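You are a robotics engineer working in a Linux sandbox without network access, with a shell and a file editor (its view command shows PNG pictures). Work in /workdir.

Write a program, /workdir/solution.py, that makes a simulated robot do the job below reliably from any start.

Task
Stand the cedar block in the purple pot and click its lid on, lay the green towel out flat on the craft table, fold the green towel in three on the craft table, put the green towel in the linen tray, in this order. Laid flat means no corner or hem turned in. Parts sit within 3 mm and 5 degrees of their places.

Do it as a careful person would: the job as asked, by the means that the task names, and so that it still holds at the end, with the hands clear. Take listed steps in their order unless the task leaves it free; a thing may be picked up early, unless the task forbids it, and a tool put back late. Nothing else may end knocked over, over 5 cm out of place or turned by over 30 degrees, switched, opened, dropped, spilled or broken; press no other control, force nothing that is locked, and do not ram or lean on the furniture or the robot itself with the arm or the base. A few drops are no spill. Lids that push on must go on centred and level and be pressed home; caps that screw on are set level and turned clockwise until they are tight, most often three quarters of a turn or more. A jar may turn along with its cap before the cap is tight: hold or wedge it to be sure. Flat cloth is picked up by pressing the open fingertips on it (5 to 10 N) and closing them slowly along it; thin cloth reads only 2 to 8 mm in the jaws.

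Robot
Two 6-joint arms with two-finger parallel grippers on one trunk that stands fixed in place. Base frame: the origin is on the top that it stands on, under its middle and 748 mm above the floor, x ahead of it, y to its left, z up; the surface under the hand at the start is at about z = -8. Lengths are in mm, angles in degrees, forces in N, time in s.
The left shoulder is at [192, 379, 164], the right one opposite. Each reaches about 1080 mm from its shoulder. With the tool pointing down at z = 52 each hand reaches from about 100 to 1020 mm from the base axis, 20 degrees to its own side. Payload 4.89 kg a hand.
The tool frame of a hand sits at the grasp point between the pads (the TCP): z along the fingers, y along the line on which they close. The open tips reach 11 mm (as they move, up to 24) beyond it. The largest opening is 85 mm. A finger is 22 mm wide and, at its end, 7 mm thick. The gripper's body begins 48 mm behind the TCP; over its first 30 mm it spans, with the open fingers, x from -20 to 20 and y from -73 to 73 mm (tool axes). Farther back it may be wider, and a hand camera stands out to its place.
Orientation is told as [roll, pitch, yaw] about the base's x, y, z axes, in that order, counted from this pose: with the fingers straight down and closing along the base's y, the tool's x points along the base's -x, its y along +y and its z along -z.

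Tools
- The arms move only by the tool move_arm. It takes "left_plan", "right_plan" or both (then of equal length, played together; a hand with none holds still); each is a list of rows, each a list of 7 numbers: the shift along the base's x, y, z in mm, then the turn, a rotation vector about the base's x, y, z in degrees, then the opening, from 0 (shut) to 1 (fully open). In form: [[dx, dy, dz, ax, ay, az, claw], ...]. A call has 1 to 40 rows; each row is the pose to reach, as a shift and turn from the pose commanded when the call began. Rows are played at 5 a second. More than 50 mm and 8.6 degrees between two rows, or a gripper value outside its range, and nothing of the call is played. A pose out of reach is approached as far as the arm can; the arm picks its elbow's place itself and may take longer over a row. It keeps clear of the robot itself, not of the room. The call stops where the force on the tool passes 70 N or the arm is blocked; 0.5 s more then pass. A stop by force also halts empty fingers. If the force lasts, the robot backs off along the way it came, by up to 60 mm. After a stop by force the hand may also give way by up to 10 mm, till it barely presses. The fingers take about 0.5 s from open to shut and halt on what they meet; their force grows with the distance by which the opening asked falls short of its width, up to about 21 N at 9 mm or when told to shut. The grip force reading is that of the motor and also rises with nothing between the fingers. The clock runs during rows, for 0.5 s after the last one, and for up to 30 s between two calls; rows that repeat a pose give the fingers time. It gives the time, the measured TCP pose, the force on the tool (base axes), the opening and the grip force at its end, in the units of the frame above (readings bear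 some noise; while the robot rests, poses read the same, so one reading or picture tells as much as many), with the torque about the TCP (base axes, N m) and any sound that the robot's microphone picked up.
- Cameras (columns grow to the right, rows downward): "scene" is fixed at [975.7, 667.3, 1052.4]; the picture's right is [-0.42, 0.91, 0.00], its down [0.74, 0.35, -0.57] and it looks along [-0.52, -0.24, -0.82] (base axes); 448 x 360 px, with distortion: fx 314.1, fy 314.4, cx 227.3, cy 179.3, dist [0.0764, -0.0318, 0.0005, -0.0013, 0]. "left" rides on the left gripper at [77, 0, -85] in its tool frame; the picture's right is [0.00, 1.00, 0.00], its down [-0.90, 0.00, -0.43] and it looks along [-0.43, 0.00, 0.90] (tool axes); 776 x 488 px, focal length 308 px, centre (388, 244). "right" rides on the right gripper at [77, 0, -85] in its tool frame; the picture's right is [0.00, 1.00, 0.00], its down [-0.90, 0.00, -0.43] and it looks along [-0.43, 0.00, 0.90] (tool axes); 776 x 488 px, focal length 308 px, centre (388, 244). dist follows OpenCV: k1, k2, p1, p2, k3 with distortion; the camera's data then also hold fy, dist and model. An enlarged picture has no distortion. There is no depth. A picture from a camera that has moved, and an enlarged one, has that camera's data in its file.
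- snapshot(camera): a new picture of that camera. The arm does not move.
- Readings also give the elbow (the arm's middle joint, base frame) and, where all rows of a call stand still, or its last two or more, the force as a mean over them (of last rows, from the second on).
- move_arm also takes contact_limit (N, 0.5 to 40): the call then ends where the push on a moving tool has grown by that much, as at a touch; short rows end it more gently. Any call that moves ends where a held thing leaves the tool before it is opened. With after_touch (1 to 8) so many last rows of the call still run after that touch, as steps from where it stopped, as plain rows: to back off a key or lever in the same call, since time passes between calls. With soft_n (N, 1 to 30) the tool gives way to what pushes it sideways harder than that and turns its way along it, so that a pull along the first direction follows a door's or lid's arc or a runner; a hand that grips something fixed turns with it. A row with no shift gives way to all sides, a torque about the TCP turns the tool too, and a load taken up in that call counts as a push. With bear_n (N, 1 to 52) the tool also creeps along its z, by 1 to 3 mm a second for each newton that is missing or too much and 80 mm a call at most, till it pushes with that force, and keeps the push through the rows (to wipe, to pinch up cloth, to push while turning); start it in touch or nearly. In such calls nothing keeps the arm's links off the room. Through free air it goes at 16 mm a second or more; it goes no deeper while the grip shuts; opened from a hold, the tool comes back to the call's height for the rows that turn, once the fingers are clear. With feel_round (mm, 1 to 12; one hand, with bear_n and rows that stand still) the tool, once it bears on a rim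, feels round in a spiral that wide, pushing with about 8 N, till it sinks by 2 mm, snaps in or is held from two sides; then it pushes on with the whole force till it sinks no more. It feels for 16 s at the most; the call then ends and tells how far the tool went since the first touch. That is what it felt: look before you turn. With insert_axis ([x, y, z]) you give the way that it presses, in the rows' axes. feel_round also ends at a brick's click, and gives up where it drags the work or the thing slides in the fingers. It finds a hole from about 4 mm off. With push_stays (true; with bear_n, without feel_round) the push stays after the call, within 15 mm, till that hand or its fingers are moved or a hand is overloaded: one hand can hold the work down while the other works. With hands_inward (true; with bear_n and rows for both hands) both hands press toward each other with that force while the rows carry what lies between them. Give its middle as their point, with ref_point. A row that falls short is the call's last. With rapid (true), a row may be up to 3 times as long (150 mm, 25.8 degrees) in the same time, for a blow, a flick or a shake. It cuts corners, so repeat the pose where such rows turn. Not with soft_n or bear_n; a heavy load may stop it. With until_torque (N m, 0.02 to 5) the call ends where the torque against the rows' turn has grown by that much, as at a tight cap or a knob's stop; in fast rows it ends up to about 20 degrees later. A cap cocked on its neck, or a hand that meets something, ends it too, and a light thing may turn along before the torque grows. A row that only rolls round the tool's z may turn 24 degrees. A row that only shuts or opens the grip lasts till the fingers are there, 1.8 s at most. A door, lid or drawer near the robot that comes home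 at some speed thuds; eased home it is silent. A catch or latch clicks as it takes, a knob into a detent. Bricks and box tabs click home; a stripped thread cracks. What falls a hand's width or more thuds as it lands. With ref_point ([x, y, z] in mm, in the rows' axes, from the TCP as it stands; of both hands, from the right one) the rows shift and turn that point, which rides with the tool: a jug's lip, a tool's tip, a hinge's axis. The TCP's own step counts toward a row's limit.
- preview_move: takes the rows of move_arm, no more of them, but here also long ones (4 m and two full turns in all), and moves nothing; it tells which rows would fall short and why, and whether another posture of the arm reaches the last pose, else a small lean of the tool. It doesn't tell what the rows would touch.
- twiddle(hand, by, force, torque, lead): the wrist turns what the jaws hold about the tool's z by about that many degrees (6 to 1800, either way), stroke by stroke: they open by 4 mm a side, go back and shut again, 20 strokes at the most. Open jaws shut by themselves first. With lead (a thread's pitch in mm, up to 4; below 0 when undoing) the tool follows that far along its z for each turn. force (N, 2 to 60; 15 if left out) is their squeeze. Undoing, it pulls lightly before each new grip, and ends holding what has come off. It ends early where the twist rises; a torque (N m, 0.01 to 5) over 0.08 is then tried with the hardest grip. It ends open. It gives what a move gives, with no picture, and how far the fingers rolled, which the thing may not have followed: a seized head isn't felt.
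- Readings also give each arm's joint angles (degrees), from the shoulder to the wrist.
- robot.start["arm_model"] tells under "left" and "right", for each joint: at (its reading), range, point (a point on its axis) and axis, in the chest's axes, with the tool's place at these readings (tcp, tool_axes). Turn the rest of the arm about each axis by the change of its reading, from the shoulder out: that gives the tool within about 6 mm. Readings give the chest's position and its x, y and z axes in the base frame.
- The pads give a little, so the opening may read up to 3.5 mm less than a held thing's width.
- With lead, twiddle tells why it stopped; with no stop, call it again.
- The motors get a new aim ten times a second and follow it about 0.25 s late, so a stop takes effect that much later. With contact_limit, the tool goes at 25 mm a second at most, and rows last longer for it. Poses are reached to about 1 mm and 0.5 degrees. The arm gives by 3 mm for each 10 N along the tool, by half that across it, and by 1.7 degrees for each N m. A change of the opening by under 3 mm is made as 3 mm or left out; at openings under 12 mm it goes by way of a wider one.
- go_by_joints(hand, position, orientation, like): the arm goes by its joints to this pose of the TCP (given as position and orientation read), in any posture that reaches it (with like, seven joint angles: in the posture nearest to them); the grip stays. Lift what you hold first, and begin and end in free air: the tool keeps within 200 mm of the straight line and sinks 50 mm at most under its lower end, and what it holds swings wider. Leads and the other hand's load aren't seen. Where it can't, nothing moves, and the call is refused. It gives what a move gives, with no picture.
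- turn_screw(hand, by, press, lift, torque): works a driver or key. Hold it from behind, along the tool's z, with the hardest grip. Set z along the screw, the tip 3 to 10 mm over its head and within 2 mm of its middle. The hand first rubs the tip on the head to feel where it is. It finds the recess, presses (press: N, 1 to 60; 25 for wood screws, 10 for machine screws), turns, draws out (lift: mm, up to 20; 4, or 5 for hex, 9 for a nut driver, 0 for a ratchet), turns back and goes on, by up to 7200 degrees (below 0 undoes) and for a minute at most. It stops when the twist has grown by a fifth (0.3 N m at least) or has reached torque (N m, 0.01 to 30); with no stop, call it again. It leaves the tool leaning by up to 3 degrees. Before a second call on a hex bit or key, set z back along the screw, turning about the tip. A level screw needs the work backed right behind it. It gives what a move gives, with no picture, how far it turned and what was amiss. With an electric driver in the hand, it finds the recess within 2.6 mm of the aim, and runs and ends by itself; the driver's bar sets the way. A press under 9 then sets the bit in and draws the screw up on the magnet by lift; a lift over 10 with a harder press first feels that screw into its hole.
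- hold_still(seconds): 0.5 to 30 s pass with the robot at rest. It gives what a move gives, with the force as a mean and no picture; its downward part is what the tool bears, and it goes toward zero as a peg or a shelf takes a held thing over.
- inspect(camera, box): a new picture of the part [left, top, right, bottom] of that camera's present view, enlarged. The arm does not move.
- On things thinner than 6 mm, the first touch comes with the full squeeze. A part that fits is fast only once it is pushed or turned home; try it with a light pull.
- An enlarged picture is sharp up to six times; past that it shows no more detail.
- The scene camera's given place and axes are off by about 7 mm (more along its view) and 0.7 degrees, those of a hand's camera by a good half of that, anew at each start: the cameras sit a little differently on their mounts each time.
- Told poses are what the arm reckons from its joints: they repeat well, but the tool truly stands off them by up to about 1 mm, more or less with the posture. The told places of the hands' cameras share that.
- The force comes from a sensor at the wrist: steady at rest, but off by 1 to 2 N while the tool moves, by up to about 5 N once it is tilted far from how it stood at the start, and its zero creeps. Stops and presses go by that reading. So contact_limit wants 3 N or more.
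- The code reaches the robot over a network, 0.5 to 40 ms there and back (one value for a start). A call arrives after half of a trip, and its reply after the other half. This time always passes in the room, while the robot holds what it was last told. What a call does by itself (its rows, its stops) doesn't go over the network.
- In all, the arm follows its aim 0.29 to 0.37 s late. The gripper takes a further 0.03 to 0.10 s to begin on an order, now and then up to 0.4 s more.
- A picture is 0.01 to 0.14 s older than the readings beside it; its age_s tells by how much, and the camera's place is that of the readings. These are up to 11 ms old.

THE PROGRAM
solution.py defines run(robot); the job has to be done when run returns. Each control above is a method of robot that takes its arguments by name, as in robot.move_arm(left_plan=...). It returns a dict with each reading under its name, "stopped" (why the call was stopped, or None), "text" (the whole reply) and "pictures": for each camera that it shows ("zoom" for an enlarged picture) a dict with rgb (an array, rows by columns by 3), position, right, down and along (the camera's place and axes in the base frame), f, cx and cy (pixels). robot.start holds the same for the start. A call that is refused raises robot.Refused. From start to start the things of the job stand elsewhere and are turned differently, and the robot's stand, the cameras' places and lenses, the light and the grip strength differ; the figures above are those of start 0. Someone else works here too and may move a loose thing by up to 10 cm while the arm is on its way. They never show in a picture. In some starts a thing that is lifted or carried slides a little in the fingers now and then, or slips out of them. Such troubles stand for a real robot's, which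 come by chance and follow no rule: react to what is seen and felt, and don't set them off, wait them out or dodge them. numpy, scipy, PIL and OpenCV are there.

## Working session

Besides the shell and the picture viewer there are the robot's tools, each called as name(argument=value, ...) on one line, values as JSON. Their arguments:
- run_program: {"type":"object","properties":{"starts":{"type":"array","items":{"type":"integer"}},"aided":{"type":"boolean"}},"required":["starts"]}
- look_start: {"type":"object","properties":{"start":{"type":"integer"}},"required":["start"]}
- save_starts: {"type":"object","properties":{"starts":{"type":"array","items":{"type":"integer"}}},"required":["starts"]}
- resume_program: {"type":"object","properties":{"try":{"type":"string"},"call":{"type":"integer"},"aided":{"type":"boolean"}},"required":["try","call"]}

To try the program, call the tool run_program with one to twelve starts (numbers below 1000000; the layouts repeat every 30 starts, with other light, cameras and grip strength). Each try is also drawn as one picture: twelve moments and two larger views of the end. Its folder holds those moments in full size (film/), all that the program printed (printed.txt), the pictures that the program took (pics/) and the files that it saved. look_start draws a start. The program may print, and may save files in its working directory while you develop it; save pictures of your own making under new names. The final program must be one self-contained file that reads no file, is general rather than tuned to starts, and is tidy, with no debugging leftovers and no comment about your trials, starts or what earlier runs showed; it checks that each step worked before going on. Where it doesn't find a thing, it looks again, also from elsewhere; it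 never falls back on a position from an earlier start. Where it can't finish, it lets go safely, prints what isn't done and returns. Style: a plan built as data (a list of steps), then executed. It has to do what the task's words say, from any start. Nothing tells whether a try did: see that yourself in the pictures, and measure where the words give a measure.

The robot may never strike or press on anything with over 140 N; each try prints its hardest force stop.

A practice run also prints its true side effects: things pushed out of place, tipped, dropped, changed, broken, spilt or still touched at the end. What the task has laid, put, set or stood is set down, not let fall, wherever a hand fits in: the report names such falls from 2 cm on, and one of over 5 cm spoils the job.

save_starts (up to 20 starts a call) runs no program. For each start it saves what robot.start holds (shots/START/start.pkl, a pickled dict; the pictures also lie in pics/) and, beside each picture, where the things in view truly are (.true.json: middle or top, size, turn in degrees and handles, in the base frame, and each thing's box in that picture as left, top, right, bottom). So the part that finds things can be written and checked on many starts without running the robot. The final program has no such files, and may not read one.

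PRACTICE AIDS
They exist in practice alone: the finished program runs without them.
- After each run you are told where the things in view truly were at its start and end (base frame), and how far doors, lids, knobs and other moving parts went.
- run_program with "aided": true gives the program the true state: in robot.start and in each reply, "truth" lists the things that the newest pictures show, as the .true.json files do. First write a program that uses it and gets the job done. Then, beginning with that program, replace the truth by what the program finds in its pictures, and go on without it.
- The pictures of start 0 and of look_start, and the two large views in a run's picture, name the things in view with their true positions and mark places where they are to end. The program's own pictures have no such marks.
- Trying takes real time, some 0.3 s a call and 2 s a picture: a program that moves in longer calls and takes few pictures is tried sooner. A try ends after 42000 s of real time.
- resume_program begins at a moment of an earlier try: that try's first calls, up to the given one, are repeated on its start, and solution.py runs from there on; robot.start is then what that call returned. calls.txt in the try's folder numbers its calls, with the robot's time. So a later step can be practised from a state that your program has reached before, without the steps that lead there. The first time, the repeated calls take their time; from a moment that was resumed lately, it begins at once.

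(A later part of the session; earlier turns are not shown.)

```bash
cd /workdir && cat src/s7_towel.py src/s9_plan.py dev/harness.py dev/build.sh dev/x.py
```

```text
# ---------------------------------------------------------------- the towel

DIAGONAL = math.hypot(TOWEL_LENGTH, TOWEL_WIDTH)
CLOTH = 5.0                 # the height of one layer
HELD_OPENING = 1.7          # the jaws read at least this with cloth between them
CLOTH_GRID = Grid((60, -720), (860, 620), 1.5)
V = dict(style=0, lean=20, iron=25)


class Folder:
    """Does the work on the towel. Heights are those of the fingertips above the table."""

    def __init__(self, arms, bench):
        self.arms, self.bench = arms, bench
        self.lane = None
        self.twist = {}     # for each hand, its yaw less the bearing in which the cloth leaves its fingers

    # ---- looking

    def look(self, hand, place, height=480.0):
        """The towel's outline from above a place, with more pictures if the first does not show it all."""
        arms, table = self.arms, self.bench.table
        views, outline = [], None
        for yaw, back in ((90, -0.25), (90, -0.5), (0, -0.25)):
            yaw = bearing(self.lane.along) - SIDE[hand] * yaw
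            pose = camera_at(at(place[:2] - back * height * heading(yaw), table + height), yaw, 22)
            ways = arms.route({hand: pose}, table + SAFE_HEIGHT)
            if not arms.can_reach(*ways):
                log('look: unreachable', yaw, back)
                continue
            arms.move(*ways, rest=1)
            views.append(arms.look(hand))
            outline, whole = find_towel(views, CLOTH_GRID, table + CLOTH)
            if whole:
                break
        truth()
        return outline

    def stand_aside(self, hand):
        pose = Pose(at(self.lane.place(20, SIDE[hand] * 480), 380), tool_axes(-SIDE[hand] * 45), FULL_OPENING)
        self.arms.move(*self.arms.route({hand: pose}, self.bench.table + SAFE_HEIGHT))

    def find(self):
        """The outline of the towel, wherever it lies, with both hands empty."""
        self.stand_aside('left')
        outline = self.look('right', self.lane.centre)
        if outline is None:
            self.bench.survey()
            outline, _ = find_towel(self.bench.views.values(), CLOTH_GRID, self.bench.table + CLOTH)
        if outline is None:
            raise Trouble('the towel was not found')
        return outline

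    def corner_near(self, hand, place, yaw, choose, height=300.0):
        """Looks down on a place and gives the corner of the towel that scores best there."""
        arms, table = self.arms, self.bench.table
        for turn, slant in ((0, 18), (-45, 18), (45, 18), (0, 0)):
            ways = arms.route({hand: camera_at(at(place, table + height), yaw + turn, slant)}, table + SAFE_HEIGHT)
            if arms.can_reach(*ways):
                arms.move(*ways, rest=1)
                view = arms.look(hand)
                outline, _ = find_towel([view], CLOTH_GRID, table + CLOTH)
                hidden = grown(~view.visible(CLOTH_GRID, table + CLOTH), 10)
                corners = [c for c in outline.corners if not CLOTH_GRID.read(hidden, c.place)] if outline else []
                if corners:
                    corner = max(corners, key=choose)
                    log('corner', hand, corner.place, bearing(corner.inward), corner.angle); truth()
                    return corner
        raise Trouble('no corner of the towel was seen')

    # ---- holding

    def pose(self, hand, place, height, trail, lean=0.0, opening=None, drag=None):
        """A pose with the cloth leaving the fingers along `trail`, and the tool's top leaning the way it drags."""
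        axes = tool_axes(bearing(trail) + self.twist[hand], (-trail if drag is None else drag, lean))
        return self.arms.reaching(hand, at(place, self.bench.table + height), axes, opening)

    def face(self, hand, trail):
        """Chooses which finger is the inner one, so that the hand's camera ends up on its own side."""
        self.twist[hand] = nearest(bearing(trail) + 90, -SIDE[hand] * 70, 180) - bearing(trail)

    def pinch(self, bites, opening=48.0, floor=0.0, push=7, lean=4.0):
        """Pinches up the cloth. Each bite is (place, inward): the inner finger stays at the place, the other slides up."""
        arms = self.arms

        def poses(height, jaws):
            return {hand: self.pose(hand, place - inward * jaws / 2, floor + height, inward, lean, jaws)
                    for hand, (place, inward) in bites.items()}

        arms.move(*arms.route(poses(60, opening), self.bench.table + 130))
        arms.move(poses(14, opening), poses(6, opening), poses(2, opening), step=25)
        closing = [opening] * 3 + list(np.linspace(opening, 0, 11)[1:]) + [0]
        self.bear_and_close(bites, closing, push)
        log('pinch', {hand: (arms.opening(hand), arms.tips(hand)) for hand in bites})
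        if any(arms.opening(hand) < HELD_OPENING for hand in bites):
            raise Trouble('the fingers did not catch the towel')

    def bear_and_close(self, bites, closing, push):
        start = {hand: self.arms.tcp(hand) for hand in bites}
        self.arms.move(*({hand: Pose(start[hand] + at(inward * (closing[0] - jaws) / 2, 0), None, jaws)
                          for hand, (_, inward) in bites.items()} for jaws in closing), bear_n=push)

    def carry(self, *ways, step=25.0, **options):
        touched = self.arms.move(*ways, step=step, **options)
        if any(self.arms.opening(hand) < 1.0 for way in ways for hand in way):
            raise Slipped('the towel slipped from the fingers')
        return touched

    def stretch(self, poses_at, least, most):
        """Draws the hands apart until the cloth between them is taut. Gives their distance."""
        span = 0.0
        for _ in range(3):
            touched = self.carry(poses_at(most), step=5, contact_limit=3)
            before, span = span, gap(self.arms.tips('left'), self.arms.tips('right'))
            log('stretch', touched, span)
            if not touched or span > least or span - before < 8:
                break
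        return span

    def release(self, trails, opening=36.0, iron=0.0):
        """Opens the jaws with the inner finger at rest, strokes outward over the hem, and lifts off."""
        start = {hand: self.arms.tcp(hand) for hand in trails}

        def poses(out, up):
            return {hand: Pose(start[hand] + at(-out * trail, up), None, opening) for hand, trail in trails.items()}

        self.arms.move(poses(opening / 2, 0), step=opening / 6, rest=1)
        self.arms.move(poses(opening / 2 + iron, 0), poses(opening / 2 + iron, 30), poses(opening / 2, 90), step=15)

    # ---- laying it out

    def first_corner(self, outline):
        """Pinches the corner that sticks out farthest from the heap. Gives the hand that holds it."""
        def merit(corner):
            room = TABLE_GRID.read(self.bench.free, corner.place - 10 * corner.inward)
            return gap(corner.place, outline.centre) - 1.5 * max(0, corner.angle - 100) - 8 * max(0, 25 - room)

        rough = max(outline.corners, key=merit)
        hand = 'left' if self.lane.local(rough.place)[1] > -60 else 'right'
        self.stand_aside(OTHER[hand])
        corner = self.corner_near(hand, rough.place, -SIDE[hand] * 45, lambda c: -gap(c.place, rough.place))
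        self.face(hand, -self.lane.along)
        self.pinch({hand: (corner.place + 40 * corner.inward, corner.inward)}, 56)
        self.carry({hand: self.pose(hand, corner.place + 60 * corner.inward, 90, corner.inward)},
                   {hand: self.pose(hand, outline.centre, 330, corner.inward)})
        return hand

    def take_opposite_corner(self, holder):
        """Lets the towel hang and trails it out; the other hand takes its far tip. Gives the span held."""
        lane, helper = self.lane, OTHER[holder]
        out = lane.along
        near = max(-190.0, 235 - lane.centre[0])
        self.carry({holder: self.pose(holder, lane.place(near + 40), 590, -out)},
                   {holder: self.pose(holder, lane.place(near), 590, -out)}, rest=2)
        self.carry({holder: self.pose(holder, lane.place(near + 20), 535, -out)},
                   {holder: self.pose(holder, lane.place(near + 440), 180, -out)})
        held = self.arms.tips(holder)
        tip = self.corner_near(helper, lane.place(near + 40), -SIDE[helper] * 70, lambda c: gap(c.place, held))
        self.face(helper, out)
        self.pinch({helper: (tip.place + 38 * tip.inward, tip.inward)}, 54)

        def apart(span):
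            return {holder: self.pose(holder, lane.place(near + 220 + span / 2), 310, -out),
                    helper: self.pose(helper, lane.place(near + 220 - span / 2), 310, out)}

        self.carry({helper: self.pose(helper, tip.place + 50 * tip.inward, 60, tip.inward)}, apart(360))
        return self.stretch(apart, DIAGONAL - 95, DIAGONAL - 10)

    def take_short_hem(self, holder, span):
        """Lays the towel, held by its diagonal, to one side; the helper changes to the corner next to the holder's."""
        arms, lane, helper = self.arms, self.lane, OTHER[holder]
        out, side = lane.along, SIDE[holder]
        middle = lane.local((arms.tips('left') + arms.tips('right')) / 2)[0]

        def line(leftward, height):
            return {holder: self.pose(holder, lane.place(middle + span / 2 - 6, side * leftward), height, -out),
                    helper: self.pose(helper, lane.place(middle - span / 2 + 6, side * leftward), height, out)}

        self.carry(line(-135, 280), step=20, rest=2)
        self.carry(line(-120, 225), line(95, 35), step=20)
        self.release({helper: out})
        held = arms.tips(holder)[:2]
        expected = held - 135 * out - side * 235 * lane.across
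        corner = self.corner_near(helper, expected, -SIDE[helper] * 70,
                                  lambda c: -gap(c.place, expected) - 2 * abs(c.angle - 90))
        if not 170 < gap(corner.place, held) < TOWEL_WIDTH + 10:
            raise Trouble('the corner next to the held one was not found')
        self.face(helper, corner.inward)
        self.pinch({helper: (corner.place + 36 * corner.inward, corner.inward)})
        return {holder: unit(-out - side * lane.across), helper: unit(-out + side * lane.across)}

    def lay(self, trails, way, span, inset):
        """Lifts the towel by a short hem and trails it out along the lane, outward (way 1) or inward (-1)."""
        arms, lane = self.arms, self.lane
        hang = TOWEL_LENGTH - inset
        end = TOWEL_LENGTH / 2 - inset

        def hem(ahead, height, lean=0.0, width=None):
            return {hand: self.pose(hand, lane.place(way * ahead, SIDE[hand] * (width or span) / 2), height,
                                    trails[hand], lean, drag=way * lane.along) for hand in HANDS}

        here = way * lane.local((arms.tips('left') + arms.tips('right')) / 2)[0]
        self.carry({hand: Pose(arms.tcp(hand) + 60 * UP) for hand in HANDS})
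        if span is None:
            self.carry(hem(here - 120, 300, width=215), hem(-120, hang + 45, width=215))
            span = self.stretch(lambda width: hem(-120, hang + 45, width=width), 235, TOWEL_WIDTH) - 6
        else:
            self.carry(hem(here - 120, 300), hem(-120, hang + 45))
        start = -TOWEL_LENGTH / 2 + 10
        self.carry(hem(start, hang + 35), step=15, rest=3)
        lean = V['lean'] if way > 0 else 5
        self.carry(hem(start + 12, hang - 20), hem(end - 90, 78, lean), hem(end, 7, lean), step=20)
        log('laid', span); arms.look('left'); truth()
        self.release(trails, iron=V['iron'])

    def lay_from_heap(self, outline):
        holder = self.first_corner(outline)
        for _ in range(3):
            span = self.take_opposite_corner(holder)
            if span > DIAGONAL - 95:
                return self.lay(self.take_short_hem(holder, span), 1, None, 22)
            self.carry({hand: Pose(self.arms.tcp(hand) + at(40 * sign * self.lane.along, -200))
                        for hand, sign in ((holder, -1), (OTHER[holder], 1))})
            self.release({holder: -self.lane.along})
            self.stand_aside(holder)
            holder = OTHER[holder]
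        raise Trouble("the towel's diagonal was not found")

    def lay_again(self, end):
        """Takes the towel by both corners of a short hem, given anticlockwise, and lays it anew."""
        first, second = end
        sideways = unit(second.place - first.place)
        inward = left_of(sideways)
        way = 1 if inward @ self.lane.along < 0 else -1
        corners = dict(zip(('right', 'left')[::way], (first.place, second.place)))
        bites, trails = {}, {}
        slant, deep, wide = [(45, 25, 25), (90, 13, 35), (0, 35, 14)][V['style']]
        for hand in HANDS:
            toward = -SIDE[hand] * way * sideways
            mix = heading(slant)
            bites[hand] = (corners[hand] + deep * inward + wide * toward, mix[0] * inward + mix[1] * toward)
            trails[hand] = -mix[0] * way * self.lane.along - mix[1] * SIDE[hand] * self.lane.across
            self.face(hand, trails[hand])
        self.pinch(bites)
        self.lay(trails, way, gap(self.arms.tips('left'), self.arms.tips('right')) + 2, deep)

    def lay_flat(self):
        self.bench.survey()
        self.lane = self.bench.lane()
        log('lane', self.lane, 'tray', self.bench.tray)
        for attempt in range(3):
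            outline = self.find()
            flaw = outline.flaw()
            ends = outline.ends()
            log('state', flaw, len(ends), [(c.place, c.angle) for c in outline.corners])
            if attempt == 0 or not ends:
                self.lay_from_heap(outline)
            else:
                self.lay_again((min if attempt == 1 else max)(ends, key=lambda end: end[0].place[0] + end[1].place[0]))
        self.find().flaw()


def run(robot):
    arms = Arms(robot)
    bench = Bench(arms)
    potter = Potter(arms, bench)
    folder = Folder(arms, bench)
    for step in (bench.feel_table, potter.calibrate, potter.stand_block, potter.click_lid, lambda: bench.park('right'), folder.lay_flat):
        for attempt in range(1 if step == folder.lay_flat else 2):
            try:
                step(); break
            except Trouble as t:
                log('TROUBLE', step.__name__, t); print(t)
                arms.look('right'); arms.look('left'); truth()
                arms.set_opening('right', 85); arms.shift('right', 50 * UP)


# ======== development harness ========
import time as _time, pickle as _pickle
_T0 = _time.time(); _S = {'n': 0, 't': 0, 'K': {}}
np.set_printoptions(precision=1, suppress=True, linewidth=200)
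def log(*a):
    def f(x):
        if isinstance(x, (float, np.floating)): return f'{x:.2f}'
        if isinstance(x, Part): return x.name
        if isinstance(x, dict): return '{' + ', '.join(f'{f(k)}: {f(v)}' for k, v in x.items()) + '}'
        if isinstance(x, (list, tuple)): return '(' + ', '.join(map(f, x)) + ')'
        return str(x)
    with open('log.txt', 'a') as h: print(f"#{_S['n']} t{_S['t']:.0f} w{_time.time()-_T0:.0f}", *map(f, a), file=h)
def truth(name='green towel'):
    t = _S['K'].get(name)
    if t and name == 'green towel': log('   T', np.array(t['own_corners']).astype(int).tolist(), t['lies_open'], t['top_z'])
def save(name, image):
    cv2.imwrite(f"d{_S['n']:03d}_{name}.jpg", np.clip(image, 0, 255).astype(np.uint8)[..., ::-1])
class _Spy:
    def __init__(s, r):
        s._r = r; s.start = r.start; s.Refused = r.Refused; s._note(r.start)
    def _note(s, rep):
        _S['t'] = rep.get('t', _S['t'])
        for t in rep.get('truth') or []:
            old = _S['K'].get(t['name'])
            if t['name'] in ('green towel', 'long divider') or old is None or 'centre' not in t: _S['K'][t['name']] = t; continue
            if np.linalg.norm(np.subtract(t['centre'], old['centre'])) > 1.5 or abs((t.get('tilt') or 0) - (old.get('tilt') or 0)) > 1:
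                log('      moved', t['name'], np.array(old['centre']), np.array(t['centre']), t.get('tilt')); _S['K'][t['name']] = t
        if rep.get('stopped') and 'as was asked' not in rep['stopped']: log('   STOP', rep['stopped'][:150])
        if 'out of reach' in rep.get('text', '') and 'left_position' in rep: log('   REACH', [l for l in rep['text'].split('\n') if 'out of reach' in l][0][:260])
        if rep.get('heard'): log('   HEARD', rep['heard'])
    def __getattr__(s, k):
        fn = getattr(s._r, k)
        def call(**kw):
            _S['n'] += 1
            rep = fn(**kw); s._note(rep); return rep
        return call
_run = run
def run(robot):
    try: _run(_Spy(robot))
    finally:
        K = _S['K']
        if 'moth guard pot' in K: log('END', {n: (np.subtract(K[n]['centre'], K['moth guard pot']['centre']), K[n].get('tilt')) for n in ('cedar block', 'vented lid') if n in K})
        truth()
cd /workdir; cat src/s[0-9]*.py dev/harness.py $1 > solution.py; python3 -c "import ast;ast.parse(open('solution.py').read())"
_run2 = run
def run(robot):
    k = int(abs(robot.start['pictures']['scene']['position'][0])*10)
    V['style'] = k % 3; log('V', V)
    _run2(robot)
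```

```bash
cd /workdir && cat src/s2_parts.py src/s6_pot.py
```

```text
# ---------------------------------------------------------------- finding the pot, its lid and the block

Part = namedtuple('Part', 'name height width')
BLOCK = Part('cedar block', 30.0, 30.0)
POT = Part('pot', 26.0, 58.0)
LID = Part('lid', 23.0, 58.0)
BOARD_THICKNESS = 6.0
POT_FLOOR = 4.0
POT_MOUTH_RADIUS = 22.55
SHUT_POT_HEIGHT = 42.5
VENT_COUNT = 18
VENT_SPREAD = 15.5          # root mean square distance of the lid's holes from its middle


def log_colours(image, blur):
    logs = np.log(cv2.GaussianBlur(image, (0, 0), blur) + 6.0)
    return logs[..., 0], logs[..., 1], logs[..., 2]


def disc(radius):
    size = 2 * int(round(radius)) + 1
    return cv2.getStructuringElement(cv2.MORPH_ELLIPSE, (size, size))


def opened(mask, radius):
    return cv2.morphologyEx(mask.astype(np.uint8), cv2.MORPH_OPEN, disc(radius))


def closed(mask, radius):
    return cv2.morphologyEx(mask.astype(np.uint8), cv2.MORPH_CLOSE, disc(radius))


def grown(mask, radius):
    return cv2.dilate(mask.astype(np.uint8), disc(radius))


def outlines(mask):
    """The outer contours of a mask, largest first."""
    contours, _ = cv2.findContours(mask.astype(np.uint8), cv2.RETR_EXTERNAL, cv2.CHAIN_APPROX_NONE)
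    return sorted(contours, key=cv2.contourArea, reverse=True)


def filled(contour, shape):
    return cv2.fillPoly(np.zeros(shape[:2], np.uint8), [contour], 1)


def is_purple(image, blur):
    red, green, blue = log_colours(image, blur)
    return (blue - green > 0.1) & (red - green > 0.05) & (red + blue - 2 * green > 0.4)


def is_wood(image, blur):
    red, green, blue = log_colours(image, blur)
    return (red - green > 0.1) & (green - blue > 0.06) & (green - blue < 0.8) & (red > 3.7)


def cedar_tint(image, blur):
    """How much pinker than the table's wood each spot is; zero off wood and beside purple things."""
    red, green, blue = log_colours(image, blur)
    wood = is_wood(image, blur) & ~grown(is_purple(image, blur), 2 * blur).astype(bool)
    if not wood.any():
        return np.zeros_like(red)
    pink = red + blue - 2 * green
    ruddy = red - green > np.median((red - green)[wood]) - 0.04
    return np.where(wood & ruddy, np.clip(pink - np.median(pink[wood]), -0.1, 0.3), 0).astype(np.float32)


def spot_parts(view, grid, table):
    """Rough places of the purple things and of the likeliest cedar blocks on a raster."""
    image = view.from_above(grid, table + 25.0)
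    blur = 1.5 / grid.cell
    solid = np.zeros(grid.shape, np.uint8)
    cv2.fillPoly(solid, outlines(closed(is_purple(image, blur), 3 / grid.cell)), 1)
    depth = cv2.distanceTransform(solid, cv2.DIST_L2, 5) * grid.cell
    kernel = disc(12 / grid.cell).astype(np.float32)
    tint = cv2.filter2D(cedar_tint(image, blur), -1, kernel / kernel.sum())
    tint -= np.maximum(cv2.dilate(cv2.erode(tint, disc(24 / grid.cell)), disc(45 / grid.cell)), 0)
    return peaks(depth, grid, 19.0, 42.0), peaks(tint, grid, 0.05, 40.0)


def peaks(score, grid, least, spacing, most=4):
    score, found = score.copy(), []
    while len(found) < most:
        _, best, _, spot = cv2.minMaxLoc(score)
        if best < least:
            break
        found.append(grid.place(spot))
        cv2.circle(score, spot, int(spacing / grid.cell), 0, -1)
    return found


def find_vents(view, near, z):
    """Middle and spread of the lid's holes near a place, or None if they are not all there."""
    grid = Grid(near[:2] - 50, near[:2] + 50, 0.33)
    image = view.from_above(grid, z)
    blue = log_colours(image, 1.2)[2]
    dents = cv2.morphologyEx(blue, cv2.MORPH_BLACKHAT, disc(11))
    face = cv2.erode(closed(is_purple(image, 1.2), 11), disc(6)).astype(bool)
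    if not face.any():
        return None
    _, _, stats, middles = cv2.connectedComponentsWithStats(((dents > 0.28) & face).astype(np.uint8))
    area = stats[:, cv2.CC_STAT_AREA] * grid.cell ** 2
    extent = stats[:, [cv2.CC_STAT_WIDTH, cv2.CC_STAT_HEIGHT]].max(1) * grid.cell
    holes = grid.place(middles[(area > 3) & (area < 30) & (extent < 7.5)])
    if len(holes) < VENT_COUNT:
        return None
    middle = np.median(holes, 0)
    for _ in range(3):
        ring = holes[np.argsort(np.linalg.norm(holes - middle, axis=1))[:VENT_COUNT]]
        middle = ring.mean(0)
    radii = np.sort(np.linalg.norm(ring - middle, axis=1))
    if np.ptp(radii[VENT_COUNT // 3:]) > 4.0:
        return None
    return middle, float(np.sqrt(np.mean(radii ** 2)))


def find_circle(view, near, z, radius, search):
    """Middle, radius and share of the rim seen, for the best round edge near a place."""
    half = radius + search + 5
    grid = Grid(near[:2] - half, near[:2] + half, 0.33)
    logs = np.dstack(log_colours(view.from_above(grid, z), 1.2))
    logs = np.dstack([logs.mean(2), 1.5 * (logs[..., 0] - logs[..., 1]), 1.5 * (logs[..., 2] - logs[..., 1])])
    along_x, along_y = np.gradient(logs, grid.cell, axis=(0, 1))
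    xx, yy, xy = (along_x ** 2).sum(2), (along_y ** 2).sum(2), (along_x * along_y).sum(2)
    strength = xx + yy + 0.04 ** 2
    reach = int((radius + 3) / grid.cell)
    dx, dy = np.mgrid[-reach:reach + 1, -reach:reach + 1] * grid.cell
    band = np.exp(-0.5 * ((np.hypot(dx, dy) - radius) / 0.5) ** 2)
    band /= band.sum()
    double = 2 * np.arctan2(dy, dx)
    score = (cv2.filter2D((xx - yy) / strength, -1, band * np.cos(double))
             + cv2.filter2D(2 * xy / strength, -1, band * np.sin(double)))
    score[np.linalg.norm(grid.points(z)[..., :2] - near[:2], axis=2) > search] = -1
    middle = grid.place(cv2.minMaxLoc(score)[3])

    spokes = np.array([heading(angle) for angle in range(0, 360, 4)])
    steps = radius + np.linspace(-1.5, 1.5, 31)
    cells = ((middle + spokes[:, None] * steps[:, None] - grid.low) / grid.cell).astype(np.float32)
    sxx, syy, sxy = (cv2.remap(m, cells[..., 1], cells[..., 0], cv2.INTER_CUBIC) for m in (xx, yy, xy))
    cos, sin = spokes[:, :1], spokes[:, 1:]
    edge = sxx * cos ** 2 + syy * sin ** 2 + 2 * sxy * cos * sin
    best = edge.argmax(1)
    sharp = (best > 0) & (best < len(steps) - 1) & (edge.max(1) > 0.04 ** 2)
    if sharp.sum() < 12:
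        return middle, radius, 0.0
    rim = (middle + spokes * steps[best, None])[sharp]
    fit = least_squares(lambda c: np.linalg.norm(rim - c[:2], axis=1) - c[2], [*middle, radius],
                        loss='cauchy', f_scale=0.2)
    return fit.x[:2], float(fit.x[2]), float((np.abs(fit.fun) < 0.45).sum() / len(spokes))


def footing(view, place, part, table):
    """The height of what a part stands on: the grey board, or else the table."""
    grid = Grid(place[:2] - 45, place[:2] + 45, 1.0)
    image = view.from_above(grid, table + BOARD_THICKNESS)
    margin = np.linalg.norm(grid.points(0)[..., :2] - place[:2], axis=2) - part.width / 2
    around = (margin > 3) & (margin < 9) & ~is_purple(image, 1) & (image.min(2) > 0)
    return table + BOARD_THICKNESS * ((around & ~is_wood(image, 1)).sum() >= 0.25 * around.sum())


def find_parts(view, grid, table):
    """The middles of the tops of those parts that a close picture shows standing."""
    purple, cedar = spot_parts(view, grid, table)
    board = table + BOARD_THICKNESS
    found = {}
    for spot in purple:
        vents = find_vents(view, spot, board + LID.height)
        if vents:
            pixel = view.pixel(at(vents[0], board + LID.height))
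            z = view.origin[2] - (view.origin[2] - board - LID.height) * VENT_SPREAD / vents[1]
            foot = footing(view, view.on_level(pixel, z), LID, table)
            height = min((LID.height, SHUT_POT_HEIGHT), key=lambda h: abs(foot + h - z))
            found[LID] = view.on_level(pixel, foot + height)
            continue
        middle, _, share = find_circle(view, spot, board + POT.height, POT_MOUTH_RADIUS, 18)
        if share > 0.5 and POT not in found:
            foot = footing(view, middle, POT, table)
            found[POT] = view.on_level(view.pixel(at(middle, board + POT.height)), foot + POT.height)
    for spot in cedar:
        middle, _, share = find_circle(view, spot, board + BLOCK.height, BLOCK.width / 2, 20)
        if share > 0.5 and gap(middle, spot) < 20:
            potted = POT in found and gap(middle, found[POT]) < POT_MOUTH_RADIUS
            foot = found[POT][2] - POT.height + POT_FLOOR if potted else footing(view, middle, BLOCK, table)
            found[BLOCK] = view.on_level(view.pixel(at(middle, board + BLOCK.height)), foot + BLOCK.height)
            break
    return found


def fit_mount(sightings, guess):
    """The camera mount's error and the place of a mark, from (picture, pixel) sightings of that mark."""
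    def misses(values):
        rays = []
        for picture, pixel in sightings:
            view = View(picture, values[:6])
            rays.append((view.pixel(values[6:]) - pixel) * np.linalg.norm(values[6:] - view.origin) / view.focal)
        return np.concatenate(rays)

    def cost(values):
        return np.concatenate([misses(values) / 0.3, values[:3] / 4.0, values[3:6] / 0.4, (values[8:] - guess[2]) / 0.7])

    fit = least_squares(cost, np.concatenate([np.zeros(6), guess]))
    return fit.x[:6], fit.x[6:], float(np.abs(misses(fit.x)).max()), fit.cost


# ---------------------------------------------------------------- block, pot and lid

Grip = namedtuple('Grip', 'wide tight depth lift seat')     # seat: the part's top above the pot's rim
GRIPS = {BLOCK: Grip(wide=44.0, tight=22.0, depth=7.0, lift=34.0, seat=POT_FLOOR + BLOCK.height - POT.height),
         LID: Grip(wide=74.0, tight=53.0, depth=16.0, lift=41.0, seat=SHUT_POT_HEIGHT - POT.height)}
CALIBRATION_VIEWS = ((-70, 25, 250, 0), (-70, 0, 185, 130), (20, 10, 240, 0), (20, 35, 225, 0),
                     (110, 25, 220, -40), (110, 0, 185, 130))       # yaw, slant, height, the lid's distance ahead
PART_TRAVEL = 130.0


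class Potter:
    """Does the work on the pot with the right hand; the parts stand too close to the left arm's foot."""

    HAND = 'right'

    def __init__(self, arms, bench):
        self.arms, self.bench = arms, bench
        self.tops = {}

    def go(self, pose, height=PART_TRAVEL, **options):
        self.arms.move(*self.arms.route({self.HAND: pose}, self.bench.table + height), rest=1, **options)

    def can_go(self, *poses):
        first, *others = ({self.HAND: pose} for pose in poses)
        return self.arms.can_reach(*self.arms.route(first, self.bench.table + PART_TRAVEL), *others)

    def look(self):
        """Takes a picture and notes the parts in it. The pot is measured best from straight above."""
        view = self.arms.look(self.HAND)
        reach = 1.3 * (view.origin[2] - self.bench.table)
        found = find_parts(view, Grid(view.origin - reach, view.origin + reach, 1.5), self.bench.table)
        found = {part: top for part, top in found.items() if self.bench.on_table(top)}
        for part, top in found.items():
            moved = part not in self.tops or gap(top, self.tops[part]) > 4
            if moved or part is not POT or gap(top, view.origin) < 15:
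                self.tops[part] = top
        return found

    def look_down_on(self, place, height):
        for yaw, slant in ((0, 20), (-45, 20), (-70, 15), (-70, 30), (60, 10), (-70, 42)):
            pose = camera_at(at(place, self.bench.table + height), yaw, slant)
            if self.can_go(pose):
                self.go(pose)
                return self.look()
        return {}

    def search(self, part):
        """Finds a part: where it or the others were last seen, else wherever a survey shows its like."""
        if self.tops:
            near = self.tops.get(part, self.tops.get(POT, self.tops.get(LID)))
            for height in (185, 290):
                found = self.look_down_on(near, height)
                if part in found:
                    return found
            self.bench.park(self.HAND)
            self.bench.survey()
            self.bench.park('left')
        for view in self.bench.views.values():
            purple, cedar = spot_parts(view, TABLE_GRID, self.bench.table)
            for spot in cedar if part is BLOCK else purple:
                found = self.look_down_on(spot, 230) if self.bench.on_table(spot) else {}
                if part in found:
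                    return found
        raise Trouble(f'the {part.name} was not found')

    def calibrate(self):
        """Finds how the camera sits on the hand, from pictures of the lid's holes taken all round."""
        arms, table = self.arms, self.bench.table
        self.search(LID)
        lid, sightings = self.tops[LID], []
        for yaw, slant, height, ahead in CALIBRATION_VIEWS:
            pose = camera_at(at(lid[:2] - ahead * heading(yaw), table + height), yaw, slant)
            if self.can_go(pose):
                self.go(pose, 100)
                view = arms.look(self.HAND)
                vents = find_vents(view, lid, lid[2])
                if vents:
                    sightings.append((view.picture, view.pixel(at(vents[0], lid[2]))))
        if len(sightings) < 4:
            raise Trouble('the lid was not seen from enough sides')
        fits = [fit_mount(sightings, at(lid, table + foot + LID.height)) for foot in (0, BOARD_THICKNESS)]
        mount, lid, miss, _ = min(fits, key=lambda fit: fit[3])
        log('calib', len(sightings), mount, lid, miss, _, 'table', table)
        if miss > 1.2:
            raise Trouble('the pictures of the lid disagree')
        arms.mount[self.HAND], self.tops[LID] = mount, lid

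    def grip_pose(self, part, top, axes, opening=None):
        """The pose that holds a part by its upper edge; leaning fingers take it deeper, near their low corner."""
        dip = axes[2, 0]
        corner = -dip * FINGER_HALF_WIDTH * axes[:2, 0]
        return tips_at(at(top[:2] - corner, top[2] - GRIPS[part].depth - 8 * abs(dip)), axes, opening)

    def choose_axes(self, part, tops):
        """The most upright way to hold a part that reaches these places and keeps off the other parts."""
        def clear(yaw):
            reach = (GRIPS[part].wide / 2 + 5) * heading(yaw + 90)
            return all(gap(top[:2] + side * reach, other_top) > other.width / 2 + 14
                       for top in tops for side in (1, -1) for other, other_top in self.tops.items()
                       if other is not part and gap(top, other_top) > 15)

        for lean in (0, 8, 16, 24, 32, 40):
            for yaw in filter(clear, (-85, -65, -45, -20, 5, 30, 55, 80, 105)):
                homeward = heading(yaw) * np.sign(heading(yaw) @ (self.arms.base[self.HAND] - tops[0][:2]))
                if lean > 16 and homeward @ heading(yaw) < 0:
                    continue
                axes = tool_axes(yaw, (homeward, lean))
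                poses = [self.grip_pose(part, top + UP * rise, axes, GRIPS[part].wide)
                         for top in tops for rise in (50, -5, 50)]
                if self.can_go(*poses):
                    log('axes', part.name, yaw, lean)
                    return axes
        raise Trouble(f'the {part.name} is out of reach')

    def seat(self, part):
        """Where the middle of a part's top belongs."""
        return self.tops[POT] + GRIPS[part].seat * UP

    def pick(self, part):
        """Closes the fingers on a part, after a last look from right above it. Gives the tool's axes."""
        arms, grip = self.arms, GRIPS[part]
        for _ in range(5):
            expected = self.tops[part]
            axes = self.choose_axes(part, [expected, self.seat(part)])
            self.go(self.grip_pose(part, expected + 38 * UP, axes, FULL_OPENING), 90)
            if part not in self.look():
                self.search(part)
            elif gap(self.tops[part], expected) < 8:
                break
        else:
            raise Trouble(f'the {part.name} does not stay put')
        top = self.tops[part]
        arms.move({self.HAND: self.grip_pose(part, top + 25 * UP, axes, grip.wide)}, rest=2)
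        if arms.sink(self.HAND, self.grip_pose(part, top, axes)) > 4:
            raise Trouble(f'the fingers met something beside the {part.name}')
        arms.set_opening(self.HAND, grip.tight)
        log('grip', part.name, top, arms.opening(self.HAND), arms.reading['right_grip_force'])
        if arms.opening(self.HAND) < part.width - 4.5:
            raise Trouble(f'the {part.name} was missed')
        return axes

    def put_on_pot(self, part):
        """Takes a part and sets it into or onto the pot. If it shifts in the grip, it goes back to its place."""
        arms, hand = self.arms, self.HAND
        axes = self.pick(part)
        home = arms.tcp(hand)
        offset = home - self.tops[part]
        offset -= axes[:, 1] * (offset @ axes[:, 1])
        level = self.tops[POT][2] - POT.height + GRIPS[part].lift + part.height + offset[2]
        if gap(self.tops[part], self.tops[POT]) < 12:
            level = home[2] + (3 if part is BLOCK else 12)
            arms.move({hand: Pose(at(home, level))}, step=4)
            steady = True
        else:
            arms.move({hand: Pose(at(home, level))}, step=8)
            steady = self.approach_pot(part, axes, offset)
        if steady:
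            seat = self.seat(part) + offset
            arms.move({hand: Pose(at(seat, level), axes)}, step=15, rest=1)
            over_rim = tips_at(self.tops[POT] + 0.3 * UP, axes).tcp[2]
            arms.sink(hand, Pose(at(seat, max(seat[2] - 3, over_rim) if part is BLOCK else seat[2] - 3), axes), 5)
            log('lowered', arms.tcp(hand) - seat)
            steady = arms.tcp(hand)[2] - seat[2] < 10
        if not steady:
            log('putting back')
            arms.move({hand: Pose(at(arms.tcp(hand), level))}, {hand: Pose(at(home, level), axes)}, step=15)
            arms.sink(hand, Pose(home - 2 * UP, axes), 4)
        arms.set_opening(hand, part.width + 7)
        arms.shift(hand, 35 * UP, step=12)
        if steady:
            self.tops[part] = self.seat(part)

    def approach_pot(self, part, axes, offset):
        """Carries a part to beside the pot for a last look. Tells whether both are where they should be."""
        arms, hand = self.arms, self.HAND
        for aside in (42, 42, 70, 42):
            expected = self.tops[POT]
            beside = expected[:2] + offset[:2] - (part.width / 2 + aside) * unit(axes[:2, 0])
            arms.move({hand: Pose(at(beside, arms.tcp(hand)[2]), axes)}, step=15, rest=1)
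            view = arms.look(hand)
            found = find_parts(view, Grid(expected - 150, expected + 150, 1.5), self.bench.table)
            log('pot', found.get(POT), expected)
            if POT in found and gap(found[POT], expected) < 4:
                held = arms.tcp(hand) - offset
                seen = (find_vents(view, held, held[2]) if part is LID
                        else find_circle(view, held, held[2], part.width / 2, 10))
                log('held', part.name, held, seen)
                return seen is not None and gap(seen[0], held) < 3.5
            self.tops[POT] = found.get(POT, expected)
        return False

    def block_is_centred(self):
        """Looks straight down into the pot."""
        for _ in range(3):
            expected = self.tops.get(POT)
            found = self.search(POT)
            if expected is not None and gap(found[POT], expected) < 10:
                break
        if BLOCK in found:
            log('block off', found[BLOCK] - found[POT])
        return BLOCK in found and gap(found[BLOCK], found[POT]) < 1.4

    def stand_block(self):
        for _ in range(7):
            if self.block_is_centred():
                return
            if BLOCK not in self.tops:
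                self.search(BLOCK)
            self.put_on_pot(BLOCK)
        raise Trouble('the block does not stand in the middle of the pot')

    def press_lid(self):
        """Presses on the middle of the lid with shut fingertips, harder and harder, until it clicks."""
        arms, top = self.arms, self.tops[LID]
        axes = self.choose_axes(LID, [top])
        self.go(tips_at(top + 15 * UP, axes, 0), 90)
        if arms.sink(self.HAND, tips_at(top - 6 * UP, axes), 15) > 1:
            for push in (15, 25, 38, 52):
                arms.move({self.HAND: Pose()}, rest=5, bear_n=push)
                log('press', push, arms.tips(self.HAND) - top, arms.force(self.HAND), arms.sounds)
                if self.clicked():
                    break
        arms.shift(self.HAND, 60 * UP, step=15)

    def clicked(self):
        return any('snap' in sound or 'click' in sound for sound in self.arms.sounds)

    def click_lid(self):
        for _ in range(5):
            self.search(LID)
            lid = self.tops[LID]
            on_pot = lid[2] > self.bench.table + SHUT_POT_HEIGHT - 3
            log('lid', lid, self.seat(LID))
            if on_pot and self.clicked():
                return
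            if on_pot and (gap(lid, self.tops[POT]) < 3 or gap(lid, self.tops[POT]) > 25):
                self.press_lid()
                continue
            if not on_pot:
                self.stand_block()
            self.arms.sounds.clear()
            self.put_on_pot(LID)
        raise Trouble('the lid has not clicked on')
```

```bash
cd /workdir && sed -n '/def fold2/,/^def /p' dev/base.py; cat dev/p7.py; ls runs | tail -20; cat runs/017_start158/log.txt | cut -c1-260
```

```text
def fold2(b, L, R, n, dist, zt, ztop, phi, inx, iny, l0, l1, rel, back, twist=0, h=95, sweep=20, tilt=4, slack=3):
    e = unit(L-R); side = {'left': -e, 'right': e}; C = {'left': L, 'right': R}
    d = {k: math.cos(math.radians(phi))*n+math.sin(math.radians(phi))*side[k] for k in HANDS}
    sg = {k: np.sign(n[0]*side[k][1]-n[1]*side[k][0]) for k in HANDS}
    yaw = {k: near(ang(d[k])+90, -30 if k == 'left' else 30) for k in HANDS}
    Rt = lambda k, a, tw=0: lean(lean(ori(0,0,yaw[k]+sg[k]*tw), -d[k], tilt), n, a)
    g = {k: C[k]+inx*n+iny*side[k] for k in HANDS}
    pinch3(b, {k: (g[k], Rt(k, l0), d[k]) for k in HANDS}, zt)
    def w(s, z, a, tw, c=None, out=0): return {k: (tcp([*(v+s*n+(slack-out)*side[k]), z+low(Rt(k,a,tw))], Rt(k,a,tw)), Rt(k,a,tw), c) for k, v in g.items()}
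    D = dist-inx-back
    ways = []
    for u in np.linspace(0, 1, 13)[1:]:
        ways.append(w(D*(1-math.cos(math.pi*u))/2, zt+h*math.sin(math.pi*u)+u*(ztop+rel-zt), l0+(l1-l0)*min(1, u*1.5), twist*u))
    b.path(ways, speed=25); b.show('down'); b.r.inspect(camera='scene', box=[130, 150, 300, 300])
    b.path([w(D, ztop+rel, l1, twist, 0.3)]); b.show('open')
    b.path([w(D+sweep, ztop+rel+5, l1, twist, 0.3, 10), w(D+sweep, ztop+90, l1, twist, 0.3, 10), w(D, ztop+130, 0, 0, 0.6, 10)], speed=25); b.show('free')
    b.r.inspect(camera='scene', box=[130, 150, 300, 300])
def run(robot):
    b = Bot(robot); zt = -1
    b.go(left=([450, 250, 250], ori(), .6), right=([450, -200, 150], ori(), .6))
    tray = np.array([335., -395]); u = rot2([1, 0], 4)
    c = np.array([443., -43]); Z = lambda: robot.inspect(camera='scene', box=[0, 100, 250, 300])
    if MODE == 1:
        d = np.array([0., 1]); R = lean(ori(0,0,0), -d, 10)
        pinch3(b, {'right': (np.array([443., -190+42]), R, d)}, zt+5, op=62, n=12, force=9); Z()
        Rt = lambda yaw, a: lean(ori(0,0,yaw), rot2(-d, yaw), a)
        w = lambda p, z, yaw, a, cl=None: {'right': (tcp([*p, z], Rt(yaw, a)), Rt(yaw, a), cl)}
        b.path([w([443,-130], 80, 0, 10), w([443, 60], 290, 0, 10), w([443, 60], 330, 0, 10)], speed=20); b.show('up'); Z()
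        b.path([w(tray+20*u, 330, 94, 30), w(tray-150*u, 320, 94, 45)], speed=20, turn=5); b.show('over'); Z()
        b.path([w(tray-140*u, 265, 94, 45), w(tray+50*u, 70, 94, 45), w(tray+110*u, 22, 94, 25)], speed=15); b.show('down'); Z()
        b.path([w(tray+120*u, 22, 94, 20, 0.5), w(tray+125*u, 100, 94, 20, 0.5)]); b.show('free')
    else:
        d = np.array([-1., 0]); R = lean(ori(0,0,90), -d, 10)
        pinch3(b, {'right': (np.array([533.-52, -43]), R, d)}, zt+5, op=72, n=12, force=9); Z()
        Rt = lambda yaw, a: lean(ori(0,0,90+yaw), rot2(-d, yaw), a)
        w = lambda p, z, yaw, a, cl=None: {'right': (tcp([*p, z], Rt(yaw, a)), Rt(yaw, a), cl)}
        v = rot2(u, -90)
        b.path([w([470,-43], 60, 0, 10), w([400, -43], 180, 0, 10), w([400, -43], 240, 0, 10)], speed=20); b.show('up'); Z()
        b.path([w(tray-70*v, 240, -86, 10)], speed=20, turn=5); b.show('over'); Z()
        b.path([w(tray-70*v, 160, -86, 10), w(tray+20*v, 60, -86, 20), w(tray+45*v, 22, -86, 20)], speed=15); b.show('down'); Z()
        b.path([w(tray+55*v, 22, -86, 15, 0.5), w(tray+60*v, 100, -86, 15, 0.5)]); b.show('free')
    b.go(right=([*(tray+[0,30]), 220], ori(0, 10, 90), 1)); b.snap('right'); Z(); b.show('end')
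014_start145
014_start151
015_start130
015_start145
016_start130
016_start137
016_start151
016_start152
016_start153
016_start154
016_start155
016_start156
016_start157
016_start158
016_start159
016_start161
017_start130
017_start151
017_start152
017_start158
#0 t0 w0 V {style: 2, lean: 20, iron: 25}
#29 t36 w35 calib 6 [-0.1  0.8 -1.8  0.   0.  -0.1] [299.8 216.2  23.3] 0.11 0.50 table -5.90
#32 t41 w40 block off [29.7 77.3  4. ]
#33 t41 w40 axes cedar block -85 0
#38 t50 w48 grip cedar block [331.7 378.7  30.1] 29.90 34.00
#39 t52 w50       moved cedar block [331. 378.  15.] [332. 378.  49.] 0
#40 t55 w53       moved cedar block [332. 378.  49.] [306. 243.  49.] 0
#41 t55 w54 pot [301.8 300.8  26.1] [301.3 300.8  26.1]
#41 t55 w54 held cedar block [305.6 243.5  64.6] ([306.  244.6], 14.58, 0.51)
#42 t57 w56       moved cedar block [306. 243.  49.] [301. 301.  48.] 1
#43 t60 w59       moved cedar block [301. 301.  48.] [301. 301.  19.] 0
#43 t60 w59 lowered [0.1 0.2 0. ]
#48 t67 w66 block off [0.4 0.2 8. ]
#51 t69 w68 lid [299.6 216.4  23.1] [301.4 300.6  42.6]
#54 t71 w70 block off [0.4 0.3 8. ]
#55 t71 w70 axes lid -85 0
#60 t81 w79 grip lid [299.9 216.5  23.1] 56.10 15.60
#61 t83 w82       moved vented lid [300. 216.  12.] [299. 216.  52.] 0
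#62 t84 w83       moved vented lid [299. 216.  52.] [308. 229.  52.] 0
#63 t84 w84 pot [302.  300.9  26.1] [301.9 300.8  26.1]
#63 t84 w84 held lid [308.3 229.6  63.1] ([308.7 229.5], 15.19)
#64 t86 w86       moved vented lid [308. 229.  52.] [302. 301.  53.] 1
#65 t89 w90       moved vented lid [302. 301.  53.] [301. 301.  32.] 0
#65 t89 w90 lowered [-0.5  0.3  0.2]
#70 t96 w96 lid [301.4 300.9  42.6] [301.9 300.8  42.6]
#71 t96 w97 axes lid -85 0
#74 t104 w105       moved vented lid [301. 301.  32.] [302. 301.  30.] 0
#74 t104 w105    HEARD snap
#74 t104 w105 press 15 [ 0.3  0.2 -1.2] [-0.8 -1.  14.3] (snap)
#75 t105 w106       moved vented lid [302. 301.  30.] [301. 300.  31.] 0
#78 t110 w110 lid [301.4 300.3  42.6] [301.9 300.8  42.6]
#82 t117 w118 lane ([418. -40.], [1. 0.], 500.00, 300.00) tray ([ 337.7 -395.9], [1.  0.1], 366.00, 236.00)
#87 t125 w126 look: unreachable 90.00 -0.50
#90 t130 w130    T ((302, 38, -3), (323, -43, -3), (424, -93, 23), (554, 159, 9)) 0.34 67.00
#90 t130 w130 flaw [256.3 152.5 167.1 285.8 322.  269.4] 37.72 0.33
#90 t130 w130 state 332.88 1 (([289.7 -21.7], 121.23), ([332.7 -54. ], 114.35), ([425.2 -98. ], 83.39), ([555. 158.], 94.95), ([293.5 134.2], 132.18))
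#94 t137 w135 corner left [557.8 157.9] -148.70 95.37
#94 t137 w135    T ((302, 38, -3), (323, -43, -3), (424, -93, 23), (554, 159, 9)) 0.34 67.00
#97 t144 w147 pinch {left: (4.40, [525.  136.9  -3. ])}
#103 t161 w201 corner right [197.7 -54.4] 45.32 110.40
#103 t161 w201    T ((433, -56, -3), (200, -38, -3), (648, -17, -3), (675, -37, 195)) 0.44 195.00
#106 t170 w236 pinch {right: (4.40, [224.7 -27.2  -2.9])}
#108 t179 w270 stretch True 566.56
#115 t193 w314 corner right [ 579.9 -160.2] 99.43 99.00
#115 t193 w314    T ((334, -121, 2), (196, 92, -2), (580, -162, -3), (733, 58, 50)) 0.60 50.00
#118 t201 w341 pinch {right: (3.30, [ 575.6 -125.1   -2.7])}
#121 t210 w378 stretch True 258.90
#123 t221 w415 laid 252.90
#124 t221 w416    T ((169, 94, -3), (174, -202, -3), (651, -166, 15), (651, 89, 25)) 1.00 25.00
#130 t232 w429    T ((169, 94, -3), (174, -202, -3), (667, -183, -1), (662, 102, 5)) 1.00 5.00
#130 t232 w429 flaw [284.  292.3 495.8 492.  570.1 573.4] 8.01 0.97
#130 t232 w429 state 16.01 2 (([ 176.9 -197.8], 99.83), ([ 668.6 -183.7], 97.87), ([666.7 100.3], 94.13), ([171.   94.4], 97.29))
#133 t241 w452 pinch {left: (4.40, [206.5  80.8  -3.1]), right: (4.80, [ 210.9 -182.5   -2.9])}
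#137 t258 w526 laid 265.38
#138 t258 w527    T ((202, 106, 5), (201, -188, 5), (665, -191, -3), (655, 102, 5)) 0.95 21.00
#144 t269 w539    T ((170, 105, -3), (170, -187, -3), (665, -191, -3), (655, 102, 5)) 0.99 5.00
#144 t269 w539 flaw [291.7 287.6 485.3 490.8 572.9 562.1] 7.98 0.96
#144 t269 w539 state 21.02 2 (([ 173.7 -184. ], 99.95), ([ 664.5 -191. ], 96.48), ([658.4 100.6], 96.09), ([173.1 103.6], 93.25))
#147 t277 w555 pinch {left: (4.00, [625.   85.1  -2.3]), right: (4.40, [ 630.4 -177.3   -2.9])}
#151 t294 w621 laid 264.41
#152 t294 w622    T ((206, 112, -3), (205, -185, -3), (634, -185, 1), (641, 96, 24)) 0.93 24.00
#158 t306 w635    T ((206, 112, -3), (206, -186, -3), (662, -185, -3), (663, 103, 8)) 0.97 8.00
#158 t306 w635 flaw [289.1 297.4 475.1 469.6 556.7 555.2] 5.40 0.94
#158 t306 w635 END {cedar block: ([0. 1. 6.], 0), vented lid: ([ 0.  0. 18.], 0)}
#158 t306 w635    T ((206, 112, -3), (206, -186, -3), (662, -185, -3), (663, 103, 8)) 0.97 8.00
```

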